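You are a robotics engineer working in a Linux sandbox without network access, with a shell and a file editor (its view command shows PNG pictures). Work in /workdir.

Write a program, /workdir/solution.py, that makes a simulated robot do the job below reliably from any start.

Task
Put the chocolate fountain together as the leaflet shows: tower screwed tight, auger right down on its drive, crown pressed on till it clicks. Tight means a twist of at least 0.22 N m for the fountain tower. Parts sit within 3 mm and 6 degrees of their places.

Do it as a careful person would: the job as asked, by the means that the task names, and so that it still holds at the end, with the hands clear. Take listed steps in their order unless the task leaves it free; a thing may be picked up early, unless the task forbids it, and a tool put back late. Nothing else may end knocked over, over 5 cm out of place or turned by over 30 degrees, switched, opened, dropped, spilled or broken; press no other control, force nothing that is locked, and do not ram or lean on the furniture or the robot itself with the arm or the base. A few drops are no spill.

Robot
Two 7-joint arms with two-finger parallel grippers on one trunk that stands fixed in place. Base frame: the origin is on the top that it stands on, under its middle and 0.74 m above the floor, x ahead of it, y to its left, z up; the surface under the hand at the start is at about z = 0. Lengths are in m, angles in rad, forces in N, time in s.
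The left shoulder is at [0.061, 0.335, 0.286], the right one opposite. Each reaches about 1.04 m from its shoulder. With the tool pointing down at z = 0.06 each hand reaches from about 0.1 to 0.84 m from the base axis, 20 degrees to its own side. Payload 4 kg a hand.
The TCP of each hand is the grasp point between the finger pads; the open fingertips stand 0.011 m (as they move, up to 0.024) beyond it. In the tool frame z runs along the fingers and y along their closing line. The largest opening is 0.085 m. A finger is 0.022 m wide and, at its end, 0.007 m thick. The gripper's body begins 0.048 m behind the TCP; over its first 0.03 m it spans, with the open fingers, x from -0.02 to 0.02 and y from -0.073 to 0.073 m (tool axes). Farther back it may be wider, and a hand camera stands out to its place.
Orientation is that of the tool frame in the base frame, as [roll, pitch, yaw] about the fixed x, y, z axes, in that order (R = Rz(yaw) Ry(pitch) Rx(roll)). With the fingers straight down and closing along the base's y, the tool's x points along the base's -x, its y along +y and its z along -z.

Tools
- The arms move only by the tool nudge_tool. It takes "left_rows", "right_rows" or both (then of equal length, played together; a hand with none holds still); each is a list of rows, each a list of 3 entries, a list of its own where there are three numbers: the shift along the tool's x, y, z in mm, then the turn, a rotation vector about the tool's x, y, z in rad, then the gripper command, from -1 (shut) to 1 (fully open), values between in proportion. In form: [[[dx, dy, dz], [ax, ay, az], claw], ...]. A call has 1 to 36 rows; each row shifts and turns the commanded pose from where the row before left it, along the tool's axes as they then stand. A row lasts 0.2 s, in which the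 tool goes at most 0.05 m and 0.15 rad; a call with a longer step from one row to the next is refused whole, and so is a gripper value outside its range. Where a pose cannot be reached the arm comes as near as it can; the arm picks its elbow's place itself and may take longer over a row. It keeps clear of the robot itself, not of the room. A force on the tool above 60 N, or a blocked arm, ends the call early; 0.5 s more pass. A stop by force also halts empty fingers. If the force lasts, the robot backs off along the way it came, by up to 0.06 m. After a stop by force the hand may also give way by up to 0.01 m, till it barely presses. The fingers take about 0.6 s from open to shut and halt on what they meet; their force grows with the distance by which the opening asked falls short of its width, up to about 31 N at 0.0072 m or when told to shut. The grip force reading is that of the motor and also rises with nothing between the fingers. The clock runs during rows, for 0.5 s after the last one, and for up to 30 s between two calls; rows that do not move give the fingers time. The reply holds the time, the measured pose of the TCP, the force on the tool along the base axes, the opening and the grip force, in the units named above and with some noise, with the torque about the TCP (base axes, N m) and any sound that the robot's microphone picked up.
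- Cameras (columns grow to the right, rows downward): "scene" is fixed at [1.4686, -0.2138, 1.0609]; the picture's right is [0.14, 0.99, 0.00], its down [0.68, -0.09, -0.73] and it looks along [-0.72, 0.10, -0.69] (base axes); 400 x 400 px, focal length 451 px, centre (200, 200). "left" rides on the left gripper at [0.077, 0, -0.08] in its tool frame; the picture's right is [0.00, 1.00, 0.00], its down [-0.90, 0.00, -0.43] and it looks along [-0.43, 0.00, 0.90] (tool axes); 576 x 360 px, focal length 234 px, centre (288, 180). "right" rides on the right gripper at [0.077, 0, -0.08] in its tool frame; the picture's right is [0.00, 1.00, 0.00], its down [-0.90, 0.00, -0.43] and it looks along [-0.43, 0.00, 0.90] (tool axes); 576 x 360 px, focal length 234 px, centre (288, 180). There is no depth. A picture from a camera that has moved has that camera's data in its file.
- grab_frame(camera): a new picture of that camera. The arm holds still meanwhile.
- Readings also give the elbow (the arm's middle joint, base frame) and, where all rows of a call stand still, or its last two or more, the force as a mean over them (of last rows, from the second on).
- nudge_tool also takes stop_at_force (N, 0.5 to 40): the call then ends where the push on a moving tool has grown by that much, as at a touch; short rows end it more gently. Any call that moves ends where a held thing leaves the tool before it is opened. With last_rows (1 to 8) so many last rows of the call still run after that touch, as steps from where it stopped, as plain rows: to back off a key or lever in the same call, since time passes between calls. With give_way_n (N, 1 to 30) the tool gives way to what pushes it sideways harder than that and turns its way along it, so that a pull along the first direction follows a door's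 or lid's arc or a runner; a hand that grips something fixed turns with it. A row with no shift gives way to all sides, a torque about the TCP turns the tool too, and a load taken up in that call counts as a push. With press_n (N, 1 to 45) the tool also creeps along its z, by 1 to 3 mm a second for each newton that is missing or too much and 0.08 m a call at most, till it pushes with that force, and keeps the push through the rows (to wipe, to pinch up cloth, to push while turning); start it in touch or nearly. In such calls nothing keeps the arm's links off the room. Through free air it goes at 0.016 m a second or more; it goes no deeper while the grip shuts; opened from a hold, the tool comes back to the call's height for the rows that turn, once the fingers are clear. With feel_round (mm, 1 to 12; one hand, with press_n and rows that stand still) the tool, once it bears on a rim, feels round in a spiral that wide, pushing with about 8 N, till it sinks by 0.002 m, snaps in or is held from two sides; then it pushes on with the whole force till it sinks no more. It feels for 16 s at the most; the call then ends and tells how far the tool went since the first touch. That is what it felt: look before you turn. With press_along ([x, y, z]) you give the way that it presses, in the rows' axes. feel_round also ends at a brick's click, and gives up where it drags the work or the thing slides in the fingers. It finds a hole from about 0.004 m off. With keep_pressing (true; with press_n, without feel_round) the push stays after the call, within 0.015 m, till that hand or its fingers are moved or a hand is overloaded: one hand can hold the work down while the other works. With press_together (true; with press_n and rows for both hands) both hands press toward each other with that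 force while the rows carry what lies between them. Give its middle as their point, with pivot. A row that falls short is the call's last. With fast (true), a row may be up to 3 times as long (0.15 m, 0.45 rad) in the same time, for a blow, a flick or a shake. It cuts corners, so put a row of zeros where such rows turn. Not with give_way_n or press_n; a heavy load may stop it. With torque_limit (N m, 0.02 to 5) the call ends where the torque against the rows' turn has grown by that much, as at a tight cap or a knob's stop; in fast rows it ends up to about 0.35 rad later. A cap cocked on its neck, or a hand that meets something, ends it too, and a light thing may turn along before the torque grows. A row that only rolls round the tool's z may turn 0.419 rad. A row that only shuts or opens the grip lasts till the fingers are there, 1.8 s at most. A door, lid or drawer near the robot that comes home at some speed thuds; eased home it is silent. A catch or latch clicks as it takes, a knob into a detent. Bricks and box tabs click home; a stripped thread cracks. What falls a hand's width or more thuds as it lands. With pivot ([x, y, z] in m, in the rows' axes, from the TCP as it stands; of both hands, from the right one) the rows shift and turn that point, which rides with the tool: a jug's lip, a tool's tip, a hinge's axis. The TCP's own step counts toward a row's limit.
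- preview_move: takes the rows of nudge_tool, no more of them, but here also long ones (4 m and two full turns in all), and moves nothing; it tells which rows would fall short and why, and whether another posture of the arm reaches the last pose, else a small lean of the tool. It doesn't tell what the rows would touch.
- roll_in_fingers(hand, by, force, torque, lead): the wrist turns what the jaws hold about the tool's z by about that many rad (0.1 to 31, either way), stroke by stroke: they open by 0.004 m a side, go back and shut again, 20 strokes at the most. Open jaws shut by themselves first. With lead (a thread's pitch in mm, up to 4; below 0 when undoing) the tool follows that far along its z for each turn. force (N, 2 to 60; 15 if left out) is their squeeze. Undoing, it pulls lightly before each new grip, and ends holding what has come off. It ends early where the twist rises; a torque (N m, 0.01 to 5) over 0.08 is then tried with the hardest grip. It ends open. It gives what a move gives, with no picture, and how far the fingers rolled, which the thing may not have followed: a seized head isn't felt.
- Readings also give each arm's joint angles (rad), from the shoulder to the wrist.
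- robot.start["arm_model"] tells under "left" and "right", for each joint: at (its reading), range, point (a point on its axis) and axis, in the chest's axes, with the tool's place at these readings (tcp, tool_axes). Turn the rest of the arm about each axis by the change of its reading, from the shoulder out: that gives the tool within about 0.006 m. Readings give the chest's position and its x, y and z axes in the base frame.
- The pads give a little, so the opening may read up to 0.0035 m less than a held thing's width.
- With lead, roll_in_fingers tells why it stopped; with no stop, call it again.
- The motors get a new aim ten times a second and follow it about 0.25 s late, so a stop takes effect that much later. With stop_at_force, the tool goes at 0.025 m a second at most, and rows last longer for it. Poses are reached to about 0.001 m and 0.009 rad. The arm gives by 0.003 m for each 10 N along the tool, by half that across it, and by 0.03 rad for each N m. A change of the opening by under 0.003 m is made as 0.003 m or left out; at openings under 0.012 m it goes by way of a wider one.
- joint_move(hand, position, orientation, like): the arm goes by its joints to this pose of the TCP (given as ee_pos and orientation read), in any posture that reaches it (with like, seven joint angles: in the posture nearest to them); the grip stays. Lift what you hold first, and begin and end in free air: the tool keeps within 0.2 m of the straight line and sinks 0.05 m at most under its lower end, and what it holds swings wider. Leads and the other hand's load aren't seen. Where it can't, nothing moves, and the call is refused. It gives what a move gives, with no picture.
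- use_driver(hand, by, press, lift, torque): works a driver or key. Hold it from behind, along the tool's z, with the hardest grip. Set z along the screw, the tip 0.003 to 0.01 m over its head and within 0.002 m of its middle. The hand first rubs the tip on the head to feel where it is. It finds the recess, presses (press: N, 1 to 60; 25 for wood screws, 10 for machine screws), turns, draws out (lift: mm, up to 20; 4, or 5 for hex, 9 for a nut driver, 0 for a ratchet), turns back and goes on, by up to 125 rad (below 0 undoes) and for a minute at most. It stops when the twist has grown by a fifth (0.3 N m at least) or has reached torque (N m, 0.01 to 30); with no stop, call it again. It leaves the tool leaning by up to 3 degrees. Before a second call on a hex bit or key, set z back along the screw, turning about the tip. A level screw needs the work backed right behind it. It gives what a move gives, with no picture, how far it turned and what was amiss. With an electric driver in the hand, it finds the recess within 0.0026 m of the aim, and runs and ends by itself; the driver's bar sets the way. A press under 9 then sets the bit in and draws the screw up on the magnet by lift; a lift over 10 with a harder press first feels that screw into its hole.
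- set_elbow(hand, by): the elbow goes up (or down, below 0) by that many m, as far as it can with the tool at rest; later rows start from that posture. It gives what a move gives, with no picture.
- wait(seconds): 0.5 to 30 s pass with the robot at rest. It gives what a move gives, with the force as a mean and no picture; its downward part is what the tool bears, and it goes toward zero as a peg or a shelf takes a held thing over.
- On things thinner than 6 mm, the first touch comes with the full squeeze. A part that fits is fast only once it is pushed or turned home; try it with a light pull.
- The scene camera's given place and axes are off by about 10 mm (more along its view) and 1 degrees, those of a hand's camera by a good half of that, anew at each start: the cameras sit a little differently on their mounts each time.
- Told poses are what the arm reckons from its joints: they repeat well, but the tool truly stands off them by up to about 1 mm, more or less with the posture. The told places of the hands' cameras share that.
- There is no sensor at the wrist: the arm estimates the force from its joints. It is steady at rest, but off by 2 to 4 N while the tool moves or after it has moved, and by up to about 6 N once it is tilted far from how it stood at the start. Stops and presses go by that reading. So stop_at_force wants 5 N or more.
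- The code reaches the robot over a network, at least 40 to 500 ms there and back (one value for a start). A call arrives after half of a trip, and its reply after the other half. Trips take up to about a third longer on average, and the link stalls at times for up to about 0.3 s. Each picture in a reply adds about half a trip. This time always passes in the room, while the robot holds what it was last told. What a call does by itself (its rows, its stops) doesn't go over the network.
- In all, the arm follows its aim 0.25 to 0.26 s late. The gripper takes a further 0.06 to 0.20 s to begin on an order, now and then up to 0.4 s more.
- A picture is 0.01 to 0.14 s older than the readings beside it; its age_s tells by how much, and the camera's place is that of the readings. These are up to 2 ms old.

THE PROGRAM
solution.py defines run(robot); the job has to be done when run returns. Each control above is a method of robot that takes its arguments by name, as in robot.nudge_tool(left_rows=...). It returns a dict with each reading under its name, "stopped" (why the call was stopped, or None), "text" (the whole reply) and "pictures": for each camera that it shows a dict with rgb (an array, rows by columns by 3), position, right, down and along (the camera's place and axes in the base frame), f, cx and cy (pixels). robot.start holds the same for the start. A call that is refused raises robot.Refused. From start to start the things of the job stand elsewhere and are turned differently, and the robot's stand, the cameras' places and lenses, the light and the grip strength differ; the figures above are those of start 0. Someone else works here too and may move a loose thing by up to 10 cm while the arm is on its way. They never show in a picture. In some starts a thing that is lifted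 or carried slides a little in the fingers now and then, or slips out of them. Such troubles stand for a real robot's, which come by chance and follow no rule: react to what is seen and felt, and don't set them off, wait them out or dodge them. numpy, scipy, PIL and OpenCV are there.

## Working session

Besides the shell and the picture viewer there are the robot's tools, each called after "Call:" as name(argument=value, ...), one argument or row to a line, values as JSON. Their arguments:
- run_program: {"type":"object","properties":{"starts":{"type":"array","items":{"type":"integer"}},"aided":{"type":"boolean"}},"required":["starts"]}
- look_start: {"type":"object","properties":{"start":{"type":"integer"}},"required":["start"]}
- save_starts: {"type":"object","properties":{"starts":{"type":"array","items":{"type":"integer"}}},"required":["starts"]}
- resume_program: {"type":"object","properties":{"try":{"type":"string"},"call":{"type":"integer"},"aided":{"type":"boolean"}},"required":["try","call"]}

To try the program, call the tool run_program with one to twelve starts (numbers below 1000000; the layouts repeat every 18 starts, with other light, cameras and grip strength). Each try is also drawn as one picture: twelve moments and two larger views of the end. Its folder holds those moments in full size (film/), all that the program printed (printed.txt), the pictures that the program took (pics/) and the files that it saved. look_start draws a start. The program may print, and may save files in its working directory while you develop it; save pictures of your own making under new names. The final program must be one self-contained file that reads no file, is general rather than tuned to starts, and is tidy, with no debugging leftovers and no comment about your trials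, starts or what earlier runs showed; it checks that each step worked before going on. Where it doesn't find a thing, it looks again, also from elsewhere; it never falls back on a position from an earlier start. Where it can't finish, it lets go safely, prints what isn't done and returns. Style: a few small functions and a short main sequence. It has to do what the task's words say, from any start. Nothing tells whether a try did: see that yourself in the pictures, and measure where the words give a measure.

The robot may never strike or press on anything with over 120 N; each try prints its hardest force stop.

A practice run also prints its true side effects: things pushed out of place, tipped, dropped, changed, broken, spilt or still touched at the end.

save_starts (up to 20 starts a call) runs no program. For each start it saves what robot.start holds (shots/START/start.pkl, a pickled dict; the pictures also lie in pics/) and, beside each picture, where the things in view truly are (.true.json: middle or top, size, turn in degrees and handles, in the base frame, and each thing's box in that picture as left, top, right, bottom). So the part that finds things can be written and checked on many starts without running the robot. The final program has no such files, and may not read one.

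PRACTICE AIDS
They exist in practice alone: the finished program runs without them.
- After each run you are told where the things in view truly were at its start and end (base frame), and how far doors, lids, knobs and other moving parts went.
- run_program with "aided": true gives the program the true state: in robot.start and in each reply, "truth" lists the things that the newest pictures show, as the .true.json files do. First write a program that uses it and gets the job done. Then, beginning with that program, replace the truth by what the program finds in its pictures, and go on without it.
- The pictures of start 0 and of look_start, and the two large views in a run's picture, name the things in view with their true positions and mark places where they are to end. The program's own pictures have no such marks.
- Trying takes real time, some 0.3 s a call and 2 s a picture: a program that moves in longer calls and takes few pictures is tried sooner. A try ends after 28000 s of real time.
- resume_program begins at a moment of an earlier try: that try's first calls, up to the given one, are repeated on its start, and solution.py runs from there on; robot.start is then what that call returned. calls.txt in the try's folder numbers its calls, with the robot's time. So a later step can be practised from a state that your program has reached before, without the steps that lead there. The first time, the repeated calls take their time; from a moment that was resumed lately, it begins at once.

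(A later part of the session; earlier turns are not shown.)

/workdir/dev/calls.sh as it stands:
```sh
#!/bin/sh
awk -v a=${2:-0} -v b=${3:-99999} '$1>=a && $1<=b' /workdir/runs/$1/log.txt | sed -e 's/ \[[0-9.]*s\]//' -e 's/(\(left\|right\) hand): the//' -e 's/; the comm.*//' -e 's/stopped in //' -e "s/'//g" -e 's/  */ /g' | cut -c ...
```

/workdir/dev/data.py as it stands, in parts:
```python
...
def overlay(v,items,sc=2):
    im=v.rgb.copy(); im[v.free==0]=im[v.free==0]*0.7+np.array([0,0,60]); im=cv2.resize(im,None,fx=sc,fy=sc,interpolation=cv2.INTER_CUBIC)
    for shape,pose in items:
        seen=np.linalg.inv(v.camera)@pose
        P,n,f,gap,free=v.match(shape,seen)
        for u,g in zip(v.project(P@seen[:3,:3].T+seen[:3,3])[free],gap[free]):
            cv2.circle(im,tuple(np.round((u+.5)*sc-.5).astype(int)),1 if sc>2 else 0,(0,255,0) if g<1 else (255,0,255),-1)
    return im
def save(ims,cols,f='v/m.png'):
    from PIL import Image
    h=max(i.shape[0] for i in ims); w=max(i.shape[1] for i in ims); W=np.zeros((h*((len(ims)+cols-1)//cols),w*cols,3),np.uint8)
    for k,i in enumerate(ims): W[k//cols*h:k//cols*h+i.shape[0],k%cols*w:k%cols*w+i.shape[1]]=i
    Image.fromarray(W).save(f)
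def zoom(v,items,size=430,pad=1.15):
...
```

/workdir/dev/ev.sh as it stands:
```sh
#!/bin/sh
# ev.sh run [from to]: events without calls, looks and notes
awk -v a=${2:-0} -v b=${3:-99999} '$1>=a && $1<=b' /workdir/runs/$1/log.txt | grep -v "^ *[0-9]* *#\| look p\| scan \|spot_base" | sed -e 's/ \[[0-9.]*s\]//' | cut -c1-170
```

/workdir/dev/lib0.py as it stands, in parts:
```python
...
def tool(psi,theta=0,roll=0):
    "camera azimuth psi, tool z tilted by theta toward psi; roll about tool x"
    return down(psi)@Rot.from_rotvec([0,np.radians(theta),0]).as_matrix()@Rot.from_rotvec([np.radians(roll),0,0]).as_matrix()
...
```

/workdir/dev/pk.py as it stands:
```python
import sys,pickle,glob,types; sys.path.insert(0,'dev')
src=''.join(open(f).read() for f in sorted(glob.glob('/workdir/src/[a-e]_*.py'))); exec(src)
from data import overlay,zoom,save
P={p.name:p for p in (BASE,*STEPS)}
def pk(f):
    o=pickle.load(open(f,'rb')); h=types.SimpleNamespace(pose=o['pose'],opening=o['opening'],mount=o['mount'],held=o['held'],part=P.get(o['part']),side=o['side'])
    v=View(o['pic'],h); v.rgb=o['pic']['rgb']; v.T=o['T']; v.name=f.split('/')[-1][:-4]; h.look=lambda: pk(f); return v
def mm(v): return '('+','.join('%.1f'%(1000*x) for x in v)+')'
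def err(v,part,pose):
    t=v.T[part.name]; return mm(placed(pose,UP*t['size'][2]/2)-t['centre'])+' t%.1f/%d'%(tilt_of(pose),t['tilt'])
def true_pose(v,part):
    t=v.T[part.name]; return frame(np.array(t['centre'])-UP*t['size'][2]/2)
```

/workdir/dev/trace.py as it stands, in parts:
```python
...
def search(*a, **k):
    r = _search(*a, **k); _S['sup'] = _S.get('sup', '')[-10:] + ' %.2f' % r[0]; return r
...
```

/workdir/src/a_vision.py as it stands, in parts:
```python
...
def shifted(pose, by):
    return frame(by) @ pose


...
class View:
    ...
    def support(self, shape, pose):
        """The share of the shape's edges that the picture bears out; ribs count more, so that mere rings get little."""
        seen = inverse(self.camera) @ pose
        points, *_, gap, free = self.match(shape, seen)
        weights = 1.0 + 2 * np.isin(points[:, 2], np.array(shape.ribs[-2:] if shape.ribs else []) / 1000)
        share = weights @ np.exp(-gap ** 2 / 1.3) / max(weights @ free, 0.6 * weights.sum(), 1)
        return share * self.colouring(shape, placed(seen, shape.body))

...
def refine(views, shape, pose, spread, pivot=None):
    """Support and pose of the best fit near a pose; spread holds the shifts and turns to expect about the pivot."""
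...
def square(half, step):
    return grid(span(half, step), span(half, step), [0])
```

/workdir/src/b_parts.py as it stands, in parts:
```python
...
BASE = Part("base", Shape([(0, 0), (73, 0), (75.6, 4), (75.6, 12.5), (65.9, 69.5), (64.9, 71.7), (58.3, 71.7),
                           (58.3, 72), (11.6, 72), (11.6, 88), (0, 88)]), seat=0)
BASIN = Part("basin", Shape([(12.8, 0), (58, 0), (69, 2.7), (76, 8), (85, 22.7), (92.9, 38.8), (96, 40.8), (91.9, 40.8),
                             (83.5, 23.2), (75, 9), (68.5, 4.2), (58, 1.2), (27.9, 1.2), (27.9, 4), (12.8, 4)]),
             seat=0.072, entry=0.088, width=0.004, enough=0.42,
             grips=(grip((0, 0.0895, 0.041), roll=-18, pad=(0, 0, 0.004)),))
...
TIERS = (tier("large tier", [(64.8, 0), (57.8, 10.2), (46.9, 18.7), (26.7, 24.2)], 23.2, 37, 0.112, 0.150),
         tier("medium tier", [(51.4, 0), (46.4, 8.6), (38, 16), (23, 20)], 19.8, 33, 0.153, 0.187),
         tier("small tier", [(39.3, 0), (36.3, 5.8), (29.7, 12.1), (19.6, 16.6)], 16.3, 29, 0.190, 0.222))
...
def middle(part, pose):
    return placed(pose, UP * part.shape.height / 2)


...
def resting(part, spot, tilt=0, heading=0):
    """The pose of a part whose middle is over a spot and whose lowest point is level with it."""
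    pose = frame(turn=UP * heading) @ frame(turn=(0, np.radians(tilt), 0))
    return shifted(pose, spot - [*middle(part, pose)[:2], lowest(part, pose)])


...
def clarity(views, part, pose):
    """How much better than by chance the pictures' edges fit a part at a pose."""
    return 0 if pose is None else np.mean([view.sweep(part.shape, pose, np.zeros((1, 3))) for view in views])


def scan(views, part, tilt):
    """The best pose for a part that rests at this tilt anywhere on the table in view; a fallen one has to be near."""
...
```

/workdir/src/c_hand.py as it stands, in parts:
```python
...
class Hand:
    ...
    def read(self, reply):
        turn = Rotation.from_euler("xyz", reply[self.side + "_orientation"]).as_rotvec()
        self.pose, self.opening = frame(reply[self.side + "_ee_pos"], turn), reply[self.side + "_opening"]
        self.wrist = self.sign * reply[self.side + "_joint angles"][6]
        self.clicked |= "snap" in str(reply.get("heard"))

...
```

```bash
cd /workdir; for r in 144 145 150 152 155 159; do echo "== $r"; awk '/DROPPED/{on=1} on{print} /install/{if(on) exit}' runs/024_start$r/log.txt | grep -v "^ *[0-9]* *#\| look p\|MOVED\|track_f\|spot_base\|twist\|on_fountain\|scan crown" | sed 's/ \[[0-9.]*s\]//' | cut -c1-135 | head -28; done
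```

```text
== 144
 457 DROPPED medium tier 0.2291013666122979 0.24559783856608328 0.125 142
 458 TROUBLE in put dropped on purpose
 472 scan small tier 0.49 (244.4,-24.1,8.0) t0.0 ERR(0.4,0.9,-0.5) tt0
 472 scan medium tier 0.18 (293.8,284.9,8.0) t0.0 ERR(-3.2,7.9,7.5) tt180
 472 scan medium tier 0.53 (296.8,278.7,31.4) t177.4 ERR(0.3,1.3,-2.1) tt180
 482 study medium tier (296.2,278.8,30.2) t177.5 ERR(-0.1,1.5,-3.3) tt180 ['0.50', '0.51', '0.53', '0.51']
 482 choose_grip medium tier left lean 31 x-head -72
 499 close_look (295.8,278.1,30.8) t179.0 ERR(-1.5,1.0,-2.7) tt180 0.79 0.70 0.27
 501 close_look (297.4,278.1,33.0) t180.0 ERR(0.4,1.1,-0.5) tt180 0.74 0.70 0.31
 502 close_look (296.5,278.2,31.4) t179.2 ERR(-0.6,1.0,-2.1) tt180 0.77 0.71 0.28
 504 close_look (295.4,278.0,30.7) t178.9 ERR(-1.9,1.1,-2.8) tt180 0.78 0.71 0.35
 510 measure_held (-1.5,41.0,40.5) ax(2.7,-51.8,85.5) ERR(-3.1,0.5,-2.1) tt177 0.71 0.35 0.73
 514 TROUBLE in hand_over the medium tier slipped out of the fingers
 514 TROUBLE in take the medium tier slipped out of the fingers
 529 scan small tier 0.46 (243.8,-24.9,8.0) t0.0 ERR(-0.2,0.1,-0.5) tt0
 529 scan medium tier 0.17 (334.8,291.0,8.0) t0.0 ERR(9.8,-1.0,7.5) tt180
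 529 scan medium tier 0.49 (324.6,293.7,31.5) t177.3 ERR(-0.4,0.9,-2.0) tt180
 539 study medium tier (324.6,294.0,31.0) t177.0 ERR(-0.5,1.1,-2.5) tt180 ['0.51', '0.51', '0.53', '0.49']
 539 choose_grip medium tier left lean 35 x-head -50
 556 close_look (322.7,292.3,30.3) t178.6 ERR(-2.6,0.0,-3.2) tt180 0.76 0.68 0.30
 557 close_look (323.0,292.4,30.7) t178.8 ERR(-2.2,0.2,-2.8) tt180 0.77 0.69 0.34
 564 measure_held (-0.2,39.9,41.0) ax(2.0,-54.1,84.1) ERR(-0.9,0.0,-1.1) tt179 0.69 0.34 0.77
 570 measure_held (-0.7,39.4,41.8) ax(2.6,-54.9,83.5) ERR(0.4,-0.6,-1.2) tt146 0.34 0.77 0.75
 597 measure_held (-34.2,-1.4,24.7) ax(92.8,3.3,-37.0) ERR(-0.7,0.4,0.7) tt1 0.77 0.75 0.82
 601 measure_held (-34.1,-0.6,24.8) ax(93.0,1.8,-36.7) ERR(-1.5,0.9,0.1) tt1 0.82 0.66 0.80
 610 lower True (432.4,-93.6,153.9) t0.2
 612 install medium tier DONE [0.153, 0.186]
== 145
 522 DROPPED small tier 0.25733147969191283 -0.01042410063710752 0.125 142
 523 TROUBLE in put dropped on purpose
 538 scan small tier 0.20 (262.9,13.4,8.0) t0.0 ERR(3.9,6.4,-0.5) tt180
 538 scan small tier 0.42 (258.5,6.3,37.0) t180.0 ERR(-0.5,-0.7,-0.5) tt180
 548 study small tier (258.3,6.3,37.0) t180.0 ERR(-0.7,-0.7,-0.5) tt180 ['0.37', '0.45', '0.36', '0.48']
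 548 choose_grip small tier left lean 33 x-head -36
 565 close_look (258.8,6.7,37.0) t180.0 ERR(-0.2,-0.3,-0.5) tt180 0.84 0.46 0.79
 572 measure_held (-0.8,32.4,35.0) ax(-0.2,-50.2,86.5) ERR(-1.5,0.2,-0.4) tt177 0.46 0.79 0.63
 579 measure_held (-1.2,32.5,35.9) ax(-1.8,-49.0,87.1) ERR(-0.7,-2.3,-0.0) tt143 0.79 0.63 0.80
 606 measure_held (-30.7,1.3,24.0) ax(92.5,-2.2,-38.0) ERR(0.8,0.2,1.0) tt1 0.63 0.80 0.78
 610 measure_held (-30.6,0.4,23.6) ax(92.6,-1.3,-37.8) ERR(0.3,0.4,1.4) tt0 0.78 0.70 0.76
 618 lower True (503.4,-37.6,191.2) t0.4
 620 install small tier DONE [0.19, 0.219]
== 150
 424 DROPPED large tier 0.37623676361881225 0.13031269354454791 0.125 142
 425 TROUBLE in put dropped on purpose
 437 scan medium tier 0.37 (232.7,274.2,2.2) t5.3 ERR(-2.7,2.6,-3.3) tt6
 437 scan small tier 0.46 (256.7,-10.3,8.0) t0.0 ERR(-1.3,0.7,-0.5) tt0
 437 scan large tier 0.51 (380.6,162.3,41.4) t166.5 ERR(-1.2,1.0,-2.6) tt162
 448 study large tier (381.6,162.5,40.9) t163.0 ERR(-1.3,0.8,-2.8) tt162 ['0.54', '0.54', '0.56', '0.51']
 448 choose_grip large tier left lean 48 x-head -17
 463 close_look (382.5,161.7,42.0) t161.7 ERR(-0.7,-0.3,-1.6) tt162 0.80 0.25 0.21
 469 measure_held (0.1,49.2,55.2) ax(-4.7,-55.2,83.3) ERR(-4.2,-3.7,-3.3) tt164 0.25 0.21 0.59
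 475 measure_held (0.5,48.9,52.3) ax(0.2,-56.8,82.3) ERR(-2.1,-1.7,-1.3) tt146 0.21 0.59 0.65
 501 measure_held (-38.4,0.7,25.7) ax(93.3,-1.2,-35.9) ERR(-0.2,-0.6,-0.1) tt1 0.59 0.65 0.67
 505 measure_held (-37.9,-0.2,24.9) ax(93.7,0.1,-34.8) ERR(0.0,0.0,1.1) tt1 0.67 0.63 0.65
 515 lower True (464.6,-98.3,113.1) t0.3
 518 install large tier DONE [0.112, 0.149]
== 152
 440 DROPPED large tier 0.337119652379795 0.0933765991109676 0.125 142
 442 TROUBLE in put dropped on purpose
 456 scan medium tier 0.48 (265.1,222.8,8.0) t0.0 ERR(-0.9,1.8,-0.5) tt0
 456 scan small tier 0.52 (228.9,-29.2,8.0) t0.0 ERR(-1.1,0.8,-0.5) tt0
 456 scan large tier 0.55 (451.2,122.2,39.6) t171.2 ERR(-0.9,2.3,-1.7) tt171
 470 study large tier (451.2,122.3,39.7) t170.9 ERR(-1.0,2.3,-1.5) tt171 ['0.56', '0.51', '0.56', '0.54']
 470 choose_grip large tier left lean 41 x-head -18
 488 close_look (453.1,123.2,40.5) t171.1 ERR(1.1,3.1,-0.8) tt171 0.81 0.27 0.33
 490 close_look (453.4,123.4,40.4) t171.1 ERR(1.3,3.4,-0.9) tt171 0.81 0.29 0.30
 497 TROUBLE in measure_held the large tier does not sit right in the fingers
 497 TROUBLE in hand_over the large tier does not sit right in the fingers
 497 TROUBLE in take the large tier does not sit right in the fingers
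 519 scan medium tier 0.48 (265.2,223.5,8.0) t0.0 ERR(-0.8,2.5,-0.5) tt0
 519 scan small tier 0.45 (228.6,-29.2,8.0) t0.0 ERR(-1.4,0.8,-0.5) tt0
 519 scan large tier 0.52 (447.5,122.7,34.6) t178.9 ERR(-1.2,2.7,-2.9) tt180
 533 study large tier (447.5,122.7,34.4) t179.1 ERR(-1.2,2.7,-3.1) tt180 ['0.49', '0.48', '0.54', '0.51']
 533 choose_grip large tier left lean 33 x-head -28
 549 close_look (450.4,122.9,37.0) t180.0 ERR(1.4,2.9,-0.5) tt180 0.86 0.86 0.29
 552 close_look (450.5,123.0,37.0) t180.0 ERR(1.5,3.0,-0.5) tt180 0.86 0.85 0.26
 559 measure_held (-8.9,48.1,64.4) ax(4.4,-55.9,82.8) ERR(-6.0,-2.8,-9.0) tt174 0.85 0.26 0.55
 568 measure_held (-9.2,47.2,64.1) ax(4.3,-57.1,82.0) ERR(-1.7,-7.2,-5.6) tt139 0.26 0.55 0.49
 597 measure_held (-43.2,0.8,31.7) ax(93.8,-2.3,-34.6) ERR(-0.1,-0.8,0.2) tt3 0.55 0.49 0.76
 602 measure_held (-43.6,1.2,31.3) ax(94.1,-3.4,-33.8) ERR(-0.5,-0.2,0.8) tt0 0.76 0.66 0.67
 613 lower True (469.6,-53.7,112.7) t0.0
 618 install large tier DONE [0.112, 0.149]
== 155
 643 DROPPED medium tier 0.21830262295725394 0.33010830296158183 0.125 142
 644 TROUBLE in put dropped on purpose
 656 scan small tier 0.44 (261.1,56.3,8.0) t0.0 ERR(0.1,1.3,-0.5) tt0
 656 scan medium tier 0.47 (290.1,322.4,33.2) t173.8 ERR(-0.2,2.2,-5.2) tt164
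 668 study medium tier (291.1,323.7,35.3) t164.1 ERR(-1.0,1.3,-2.6) tt164 ['0.48', '0.52', '0.51', '0.52']
 668 choose_grip medium tier left lean 49 x-head -28
 687 close_look (288.2,320.4,34.2) t162.0 ERR(-4.4,-2.1,-3.5) tt164 0.79 0.28 0.23
 690 close_look (289.3,321.3,35.6) t162.8 ERR(-3.3,-1.0,-2.2) tt164 0.82 0.22 0.25
 692 close_look (289.5,321.7,35.9) t163.1 ERR(-3.0,-0.5,-1.8) tt164 0.82 0.27 0.19
 699 measure_held (-1.7,41.3,41.6) ax(1.0,-52.0,85.4) ERR(-3.9,-1.7,-1.5) tt162 0.27 0.19 0.66
 708 measure_held (-1.2,40.9,42.1) ax(2.1,-51.5,85.7) ERR(-1.0,-4.3,-1.5) tt145 0.19 0.66 0.77
 739 measure_held (-34.9,0.4,28.6) ax(92.8,-2.1,-37.3) ERR(-0.6,0.6,0.4) tt1 0.66 0.77 0.78
 744 measure_held (-35.0,0.3,28.1) ax(93.2,-0.3,-36.3) ERR(-1.1,0.1,1.0) tt0 0.78 0.63 0.64
 753 lower True (459.1,-20.6,153.2) t0.5
 757 install medium tier DONE [0.153, 0.186]
== 159
 482 DROPPED small tier 0.24517299836415654 -0.016082742359109475 0.125 142
 483 TROUBLE in put dropped on purpose
 506 scan small tier 0.20 (118.2,113.8,8.0) t0.0 ERR(-126.8,84.8,-9.5) tt124
 516 study small tier (118.4,113.0,8.0) t0.0 ERR(-126.6,84.0,-9.5) tt124 ['0.27', '0.17', '0.18', '0.25']
 555 scan small tier 0.20 (119.2,113.8,8.0) t0.0 ERR(-125.8,84.8,-9.5) tt124
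 578 scan small tier 0.18 (123.1,117.1,8.0) t0.0 ERR(-121.9,88.1,-9.5) tt124
 591 TROUBLE in install the small tier is nowhere to be seen
```

```bash
cd /workdir && grep -n "choose_grip small" runs/024_start144/log.txt | head -3; dev/calls.sh 024_start144 612 800 150 | grep -v "look p\|scan\|joint_move" | grep -B7 "slipped" | cut -c1-150; echo; dev/ev.sh 024_start155 0 643 | grep "install\|choose\|TROUBLE\|study" | cut -c1-120
```

```text
377: 622 choose_grip small tier left lean 68 x-head -133 [0.2s]
408: 684 choose_grip small tier left lean 68 x-head -119 [0.2s]
439: 747 choose_grip small tier left lean 68 x-head -129 [0.2s]
 637 #305 l 36 (261.9,-6.3,240.4) op58.7 g0 q1=0.0 q7=2.5 el0.61 F[0.4, -1.7, 0.2] Tz-0.12 {stop_at_force: 15} 
 644 #306 l 31 (261.3,-6.7,86.4) op58.7 g0 q1=0.1 q7=2.8 el0.50 F[0.7, 0.5, 0.3] Tz0.05 {stop_at_force: 15} 
 644 close_look (244.2,-24.3,8.0) t0.0 ERR(0.2,0.7,-0.5) tt0 0.91 0.41 0.91
 647 #308 l 10 (249.6,-18.2,43.1) op58.7 g0 q1=0.1 q7=2.9 el0.46 F[0.6, 1.2, -1.8] Tz0.10 {stop_at_force: 8} 
 649 #309 l 1 (250.0,-18.3,43.4) op40.0 q1=0.1 q7=2.9 el0.46 
 650 #310 l 1 (249.4,-18.1,73.2) op40.5 q1=0.1 q7=2.8 el0.49 rel[-31, 0, 23] t5 z17 
 650 #312 l 12 (249.9,-18.1,79.4) op0.0 q1=0.1 q7=2.8 el0.49 rel[-48, -2, 31] t0 z8 STOP row 1 held thing left the tool
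 650 TROUBLE in put the small tier slipped out of the fingers
--
 699 #334 l 36 (256.7,-3.3,239.6) op58.7 g0 q1=0.0 q7=2.7 el0.64 F[1.4, 1.2, 0.3] Tz-0.11 {stop_at_force: 15} 
 706 #335 l 31 (258.3,-2.0,86.9) op58.7 g0 q1=0.0 q7=3.1 el0.51 F[1.7, 0.4, 0.6] Tz-0.12 {stop_at_force: 15} 
 706 close_look (244.6,-26.2,8.0) t0.0 ERR(-0.4,0.8,-0.5) tt0 0.93 0.49 0.91
 709 #337 l 10 (248.6,-17.9,43.0) op58.7 g0 q1=-0.1 q7=3.1 el0.42 F[0.5, 0.8, -0.4] Tz0.01 {stop_at_force: 8} 
 711 #338 l 1 (248.4,-17.9,43.1) op40.0 q1=-0.1 q7=3.1 el0.42 
 712 #339 l 2 (248.5,-18.0,72.9) op40.0 q1=-0.2 q7=2.9 el0.44 rel[-16, 0, 17] t0 z38 
 714 #341 l 12 (247.9,-18.2,163.3) op0.0 q1=-0.3 q7=2.6 el0.52 rel[-126, -1, 62] t0 z8 STOP row 4 held thing left the tool
 714 TROUBLE in put the small tier slipped out of the fingers

 269 choose_grip basin right lean 18 x-head 50
 324 install basin DONE [0.072, 0.113]
 324 choose_grip tower right lean 0 x-head 105
 492 install tower DONE [0.076, 0.236]
 492 choose_grip auger right lean 0 x-head 45
 546 install auger DONE [0.09, 0.26]
 552 choose_grip large tier left lean 68 x-head -105
 606 install large tier DONE [0.112, 0.149]
 606 choose_grip medium tier left lean 72 x-head -124
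```

```bash
cd /workdir && cat > dev/t17.py <<'EOF'
exec(open('dev/pk.py').read())
import re
ims=[]; G={p.name:[] for p in TIERS}
for r in (144,145,150,152,155):
    last=None; L=open('runs/024_start%d/log.txt'%r).read().split('\n'); part=None
    for l in L:
        m=re.search(r'look (p\d+)',l)
        if m: last=m.group(1)
        m=re.search(r'DROPPED (\w+ tier)',l)
        if m: part=P[m.group(1)]
        m=re.search(r'tt(1[3-8]\d)',l)
        if part and m and ('close_look' in l or 'measure_held' in l or 'study' in l):
            v=pk('runs/024_start%d/%s.pkl'%(r,last)); t=v.T[part.name]; c=np.array(t['centre'])
            if 'measure_held' in l:
                p0=v.tool@v.hand.held; poses=[shifted(p0,c-middle(part,p0))]
            else: poses=[shifted(q,c-middle(part,q)) for h in np.arange(0,6.28,.4) for q in [resting(part,c,t['tilt'],h)]]
            s,pose=search([v],part.shape,poses,square(0.002,0.001),[0.001]*3+[0.02]*3)
            k=l.split()[1]; print(r,last,part.name,k,'%.2f'%s,err(v,part,pose))
            if (r,last) in [] or len([1 for x in G[part.name] if x[2]==k])<2: G[part.name].append((v,pose,k))
for p in TIERS:
    seen=set()
    for v,pose,k in G[p.name]:
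        if k not in seen and k!='study': seen.add(k); ims.append(zoom(v,[(p.shape,pose)],400,1.1))
save(ims,3)
EOF
python dev/t17.py | tail -32
```

```text
144 p234 medium tier close_look 0.77 (-0.1,0.8,-1.3) t179.6/180
144 p236 medium tier close_look 0.74 (0.1,1.0,-1.0) t179.4/180
144 p238 medium tier close_look 0.77 (0.2,0.9,-1.3) t179.3/180
144 p240 medium tier close_look 0.76 (-0.1,0.8,-1.2) t179.7/180
144 p244 medium tier measure_held 0.72 (-0.6,0.5,-0.6) t177.1/177
144 p263 medium tier study 0.76 (0.0,1.3,-1.3) t178.2/180
144 p269 medium tier close_look 0.74 (-0.5,0.5,-0.9) t179.6/180
144 p271 medium tier close_look 0.74 (-0.7,0.5,-1.3) t179.4/180
144 p275 medium tier measure_held 0.74 (-0.5,0.2,-0.7) t178.9/179
144 p279 medium tier measure_held 0.73 (0.5,-0.0,-0.9) t145.5/146
145 p242 small tier study 0.68 (0.1,0.8,-0.6) t178.7/180
145 p248 small tier close_look 0.82 (-0.4,-0.4,-0.7) t179.3/180
145 p252 small tier measure_held 0.64 (-2.7,-0.6,-0.2) t179.2/177
145 p256 small tier measure_held 0.76 (-0.5,-1.5,0.0) t143.3/143
150 p215 large tier study 0.85 (-0.8,0.2,-0.9) t162.0/162
150 p221 large tier close_look 0.73 (0.4,0.4,-0.9) t162.3/162
150 p225 large tier measure_held 0.61 (-0.4,0.5,-0.9) t162.8/164
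150 p229 large tier measure_held 0.57 (-1.1,-1.2,-0.8) t145.8/146
152 p199 large tier study 0.93 (-0.9,2.2,-0.5) t170.7/171
152 p205 large tier close_look 0.75 (0.7,2.4,-1.0) t171.1/171
152 p207 large tier close_look 0.75 (0.9,2.6,-0.7) t171.8/171
152 p229 large tier study 0.83 (-0.8,2.1,-2.1) t178.6/180
152 p235 large tier close_look 0.87 (1.4,2.9,-0.4) t179.7/180
152 p237 large tier close_look 0.88 (1.3,2.9,-0.7) t179.7/180
152 p241 large tier measure_held 0.33 (-0.9,1.6,-2.1) t177.2/174
152 p245 large tier measure_held 0.46 (2.3,1.6,-2.1) t137.2/139
155 p259 medium tier study 0.77 (-0.6,1.1,-1.1) t163.8/164
155 p265 medium tier close_look 0.74 (-0.3,0.0,-0.5) t163.9/164
155 p267 medium tier close_look 0.82 (-2.1,-0.3,-1.4) t163.5/164
155 p269 medium tier close_look 0.77 (-1.6,0.3,-0.9) t163.9/164
155 p273 medium tier measure_held 0.65 (-2.2,0.1,-0.6) t162.5/162
155 p277 medium tier measure_held 0.71 (0.4,-0.2,-0.8) t145.7/145
```

View /workdir/v/m.png

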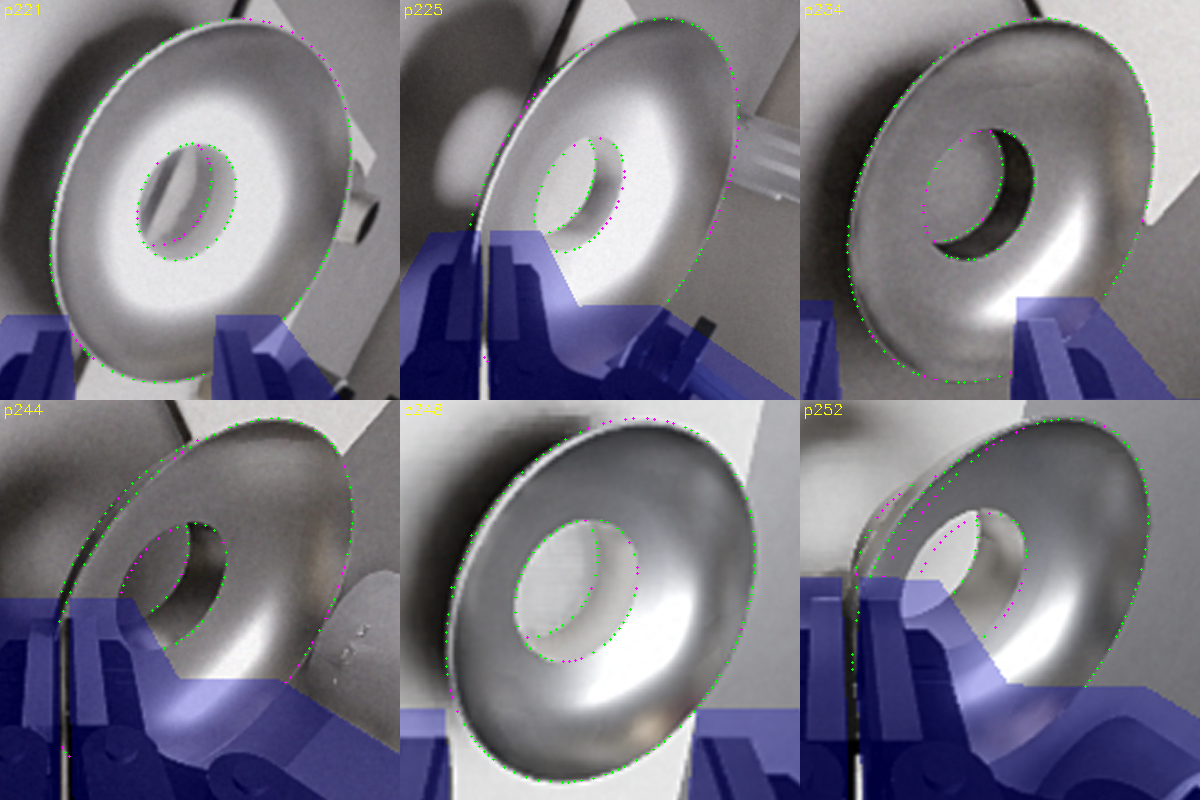

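```bash
cd /workdir && dev/calls.sh 024_start155 0 270 150 | grep -v "look p\|  *#" | cut -c1-130 | head -60
```

```text
 30 spot_base 0.87 (462.9,-29.9,-9.5) t0.3
 38 spot_base 0.77 (463.1,-28.7,-11.3) t0.7
 42 spot_base 0.77 (468.0,-21.1,-11.2) t0.7
 49 spot_base 0.85 (454.3,-27.3,-9.9) t0.4
 53 spot_base 0.84 (459.2,-32.3,-11.4) t0.8
 58 spot_base 0.82 (467.7,-23.7,-14.6) t0.3
 62 spot_base 0.77 (462.6,-29.7,-11.5) t0.7
 62 fit_mount left (-3.1,8.4,-7.2) (-11.3,1.2,-9.2) ERR(-0.2,1.0,-0.5) tt0 [0.76, 0.73, 0.85, 0.79, 0.76, 0.76]
 78 spot_base 0.80 (461.2,-10.7,15.5) t0.6
 86 spot_base 0.71 (460.5,-11.8,15.4) t0.0
 91 spot_base 0.75 (450.1,-18.8,13.4) t0.5
 97 spot_base 0.68 (467.6,-18.9,13.6) t0.5
 102 spot_base 0.81 (463.5,-12.8,12.1) t0.1
 106 spot_base 0.76 (455.3,-10.2,16.3) t1.1
 109 spot_base 0.80 (460.1,-11.7,15.4) t0.5
 109 fit_mount right (4.7,-2.8,16.1) (-10.4,7.7,-1.6) ERR(-0.8,0.5,-0.5) tt0 [0.73, 0.74, 0.67, 0.76, 0.75, 0.80]
 125 scan large tier 0.46 (386.3,197.9,8.0) t0.0 ERR(-0.7,0.9,-0.5) tt0
 125 scan medium tier 0.26 (218.6,331.4,5.7) t7.0 ERR(-0.0,0.3,0.1) tt7
 125 scan small tier 0.43 (261.3,58.1,-0.0) t0.0 ERR(0.3,3.1,-8.5) tt0
 125 scan tower 0.51 (182.0,124.7,8.0) t0.0 ERR(-0.0,0.7,-0.0) tt0
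 125 scan auger 0.23 (117.9,179.4,8.0) t0.0 ERR(0.9,0.4,-0.0) tt0
 125 scan crown 0.38 (205.6,189.3,8.0) t0.0 ERR(-0.4,-0.7,-0.0) tt0
 150 scan small tier 0.17 (404.6,-248.1,8.0) t0.0 ERR(143.6,-303.1,-0.5) tt0
 150 scan crown 0.22 (410.9,-251.0,8.0) t0.0 ERR(204.9,-441.0,0.0) tt0
 174 scan large tier 0.42 (386.3,197.8,8.0) t0.0 ERR(-0.7,0.8,-0.5) tt0
 174 scan medium tier 0.44 (217.2,332.8,3.9) t4.7 ERR(-0.8,1.2,-1.7) tt7
 174 scan small tier 0.47 (260.6,56.3,8.0) t0.0 ERR(-0.4,1.3,-0.5) tt0
 174 scan tower 0.52 (182.1,125.4,8.0) t0.0 ERR(0.1,1.4,-0.0) tt0
 174 scan auger 0.28 (118.7,180.0,8.0) t0.0 ERR(1.7,1.0,-0.0) tt0
 174 scan crown 0.40 (207.1,189.8,8.0) t0.0 ERR(1.1,-0.2,-0.0) tt0
 197 scan small tier 0.37 (260.7,56.1,8.0) t0.0 ERR(-0.3,1.1,-0.5) tt0
 197 scan tower 0.40 (181.7,124.6,8.0) t0.0 ERR(-0.3,0.6,-0.0) tt0
 225 scan large tier 0.47 (387.3,197.6,8.0) t0.0 ERR(0.3,0.6,-0.5) tt0
 225 scan small tier 0.39 (261.1,55.1,8.0) t0.0 ERR(0.1,0.1,-0.5) tt0
 225 scan tower 0.45 (183.0,124.4,8.0) t0.0 ERR(1.0,0.4,0.0) tt0
 225 scan crown 0.45 (207.8,189.9,8.0) t0.0 ERR(1.8,-0.1,-0.0) tt0
 245 scan large tier 0.44 (386.6,197.8,8.0) t0.0 ERR(-0.4,0.8,-0.5) tt0
 245 scan medium tier 0.19 (263.7,54.5,8.0) t0.0 ERR(45.7,-278.5,2.5) tt7
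 245 scan small tier 0.40 (261.1,56.1,8.0) t0.0 ERR(0.1,1.1,-0.5) tt0
 245 scan tower 0.47 (181.7,124.7,8.0) t0.0 ERR(-0.3,0.7,-0.0) tt0
 245 scan auger 0.33 (117.3,179.4,8.0) t0.0 ERR(0.3,0.4,-0.0) tt0
 269 scan basin 0.33 (672.8,-218.8,8.0) t0.0 ERR(-0.2,1.2,-0.5) tt0
 269 scan large tier 0.39 (386.1,198.1,8.0) t0.0 ERR(-0.9,1.1,-0.5) tt0
 269 scan small tier 0.40 (261.1,56.4,8.0) t0.0 ERR(0.1,1.4,-0.5) tt0
 269 scan tower 0.51 (182.2,125.1,8.0) t0.0 ERR(0.2,1.1,0.0) tt0
 269 scan crown 0.41 (206.8,190.5,8.0) t0.0 ERR(0.8,0.5,-0.0) tt0
 269 choose_grip basin right lean 18 x-head 50
```

```bash
cd /workdir && dev/calls.sh 024_start155 126 152 150 | grep "look\|#"; python - <<'EOF'
exec(open('dev/pk.py').read())
import re
L=[re.search(r'look (p\d+)',l).group(1) for l in open('runs/024_start155/log.txt') if ' look p' in l and 126<int(l.split()[0])<152]
vs=[pk('runs/024_start155/%s.pkl'%n) for n in L[::-1]]
tp=true_pose(vs[0],BASIN)
print(L,[ '%.2f'%v.support(BASIN.shape,tp) for v in vs],clarity(vs,BASIN,tp))
s,p=refine(vs,BASIN.shape,tp,[0.002]*3+[0.01]*3); print(s,err(vs[0],BASIN,p),clarity(vs,BASIN,p))
p2=scan(vs,BASIN,0); print(err(vs[0],BASIN,p2),clarity(vs,BASIN,p2))
pb=scan(vs,BASE,0); print(mm(pb[:3,3]),clarity(vs,BASE,pb))
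save([overlay(v,[(BASIN.shape,p)],1) for v in vs],2)
EOF
```

```text
 138 #64 l 3 (219.6,79.8,420.2) op85.1 q1=0.3 q7=0.0 el0.71 
 141 #65 joint_move left [-0.321, 0.213, 0.017, 1.257, -0.003, 1.67, 0.021] 
 141 #66 preview r right hand would fall short: row 2 (row 2: joint 6 at its end (1 is at the shoulder); short by 0.027 m and 0.052 rad; another postu
 146 #68 r 12 (588.0,-180.6,319.4) op85.1 q1=0.2 q7=-0.2 el0.63 
 147 #69 r 1 (588.0,-180.8,320.1) op85.1 q1=0.2 q7=-0.2 el0.63 
 147 look p070
 150 #71 r 3 (540.4,-249.4,319.6) op85.1 q1=0.1 q7=-0.0 el0.67 
 150 look p072
['p070', 'p072'] ['0.45', '0.48'] 0.3278518557824761
0.6022301287222809 (-0.2,1.2,-1.7) t0.2/0 0.3536062194220113
(-224.7,182.1,-0.5) t0.0/0 0.09074778536478276
(459.3,-20.9,0.0) 0.4216087025494877
```

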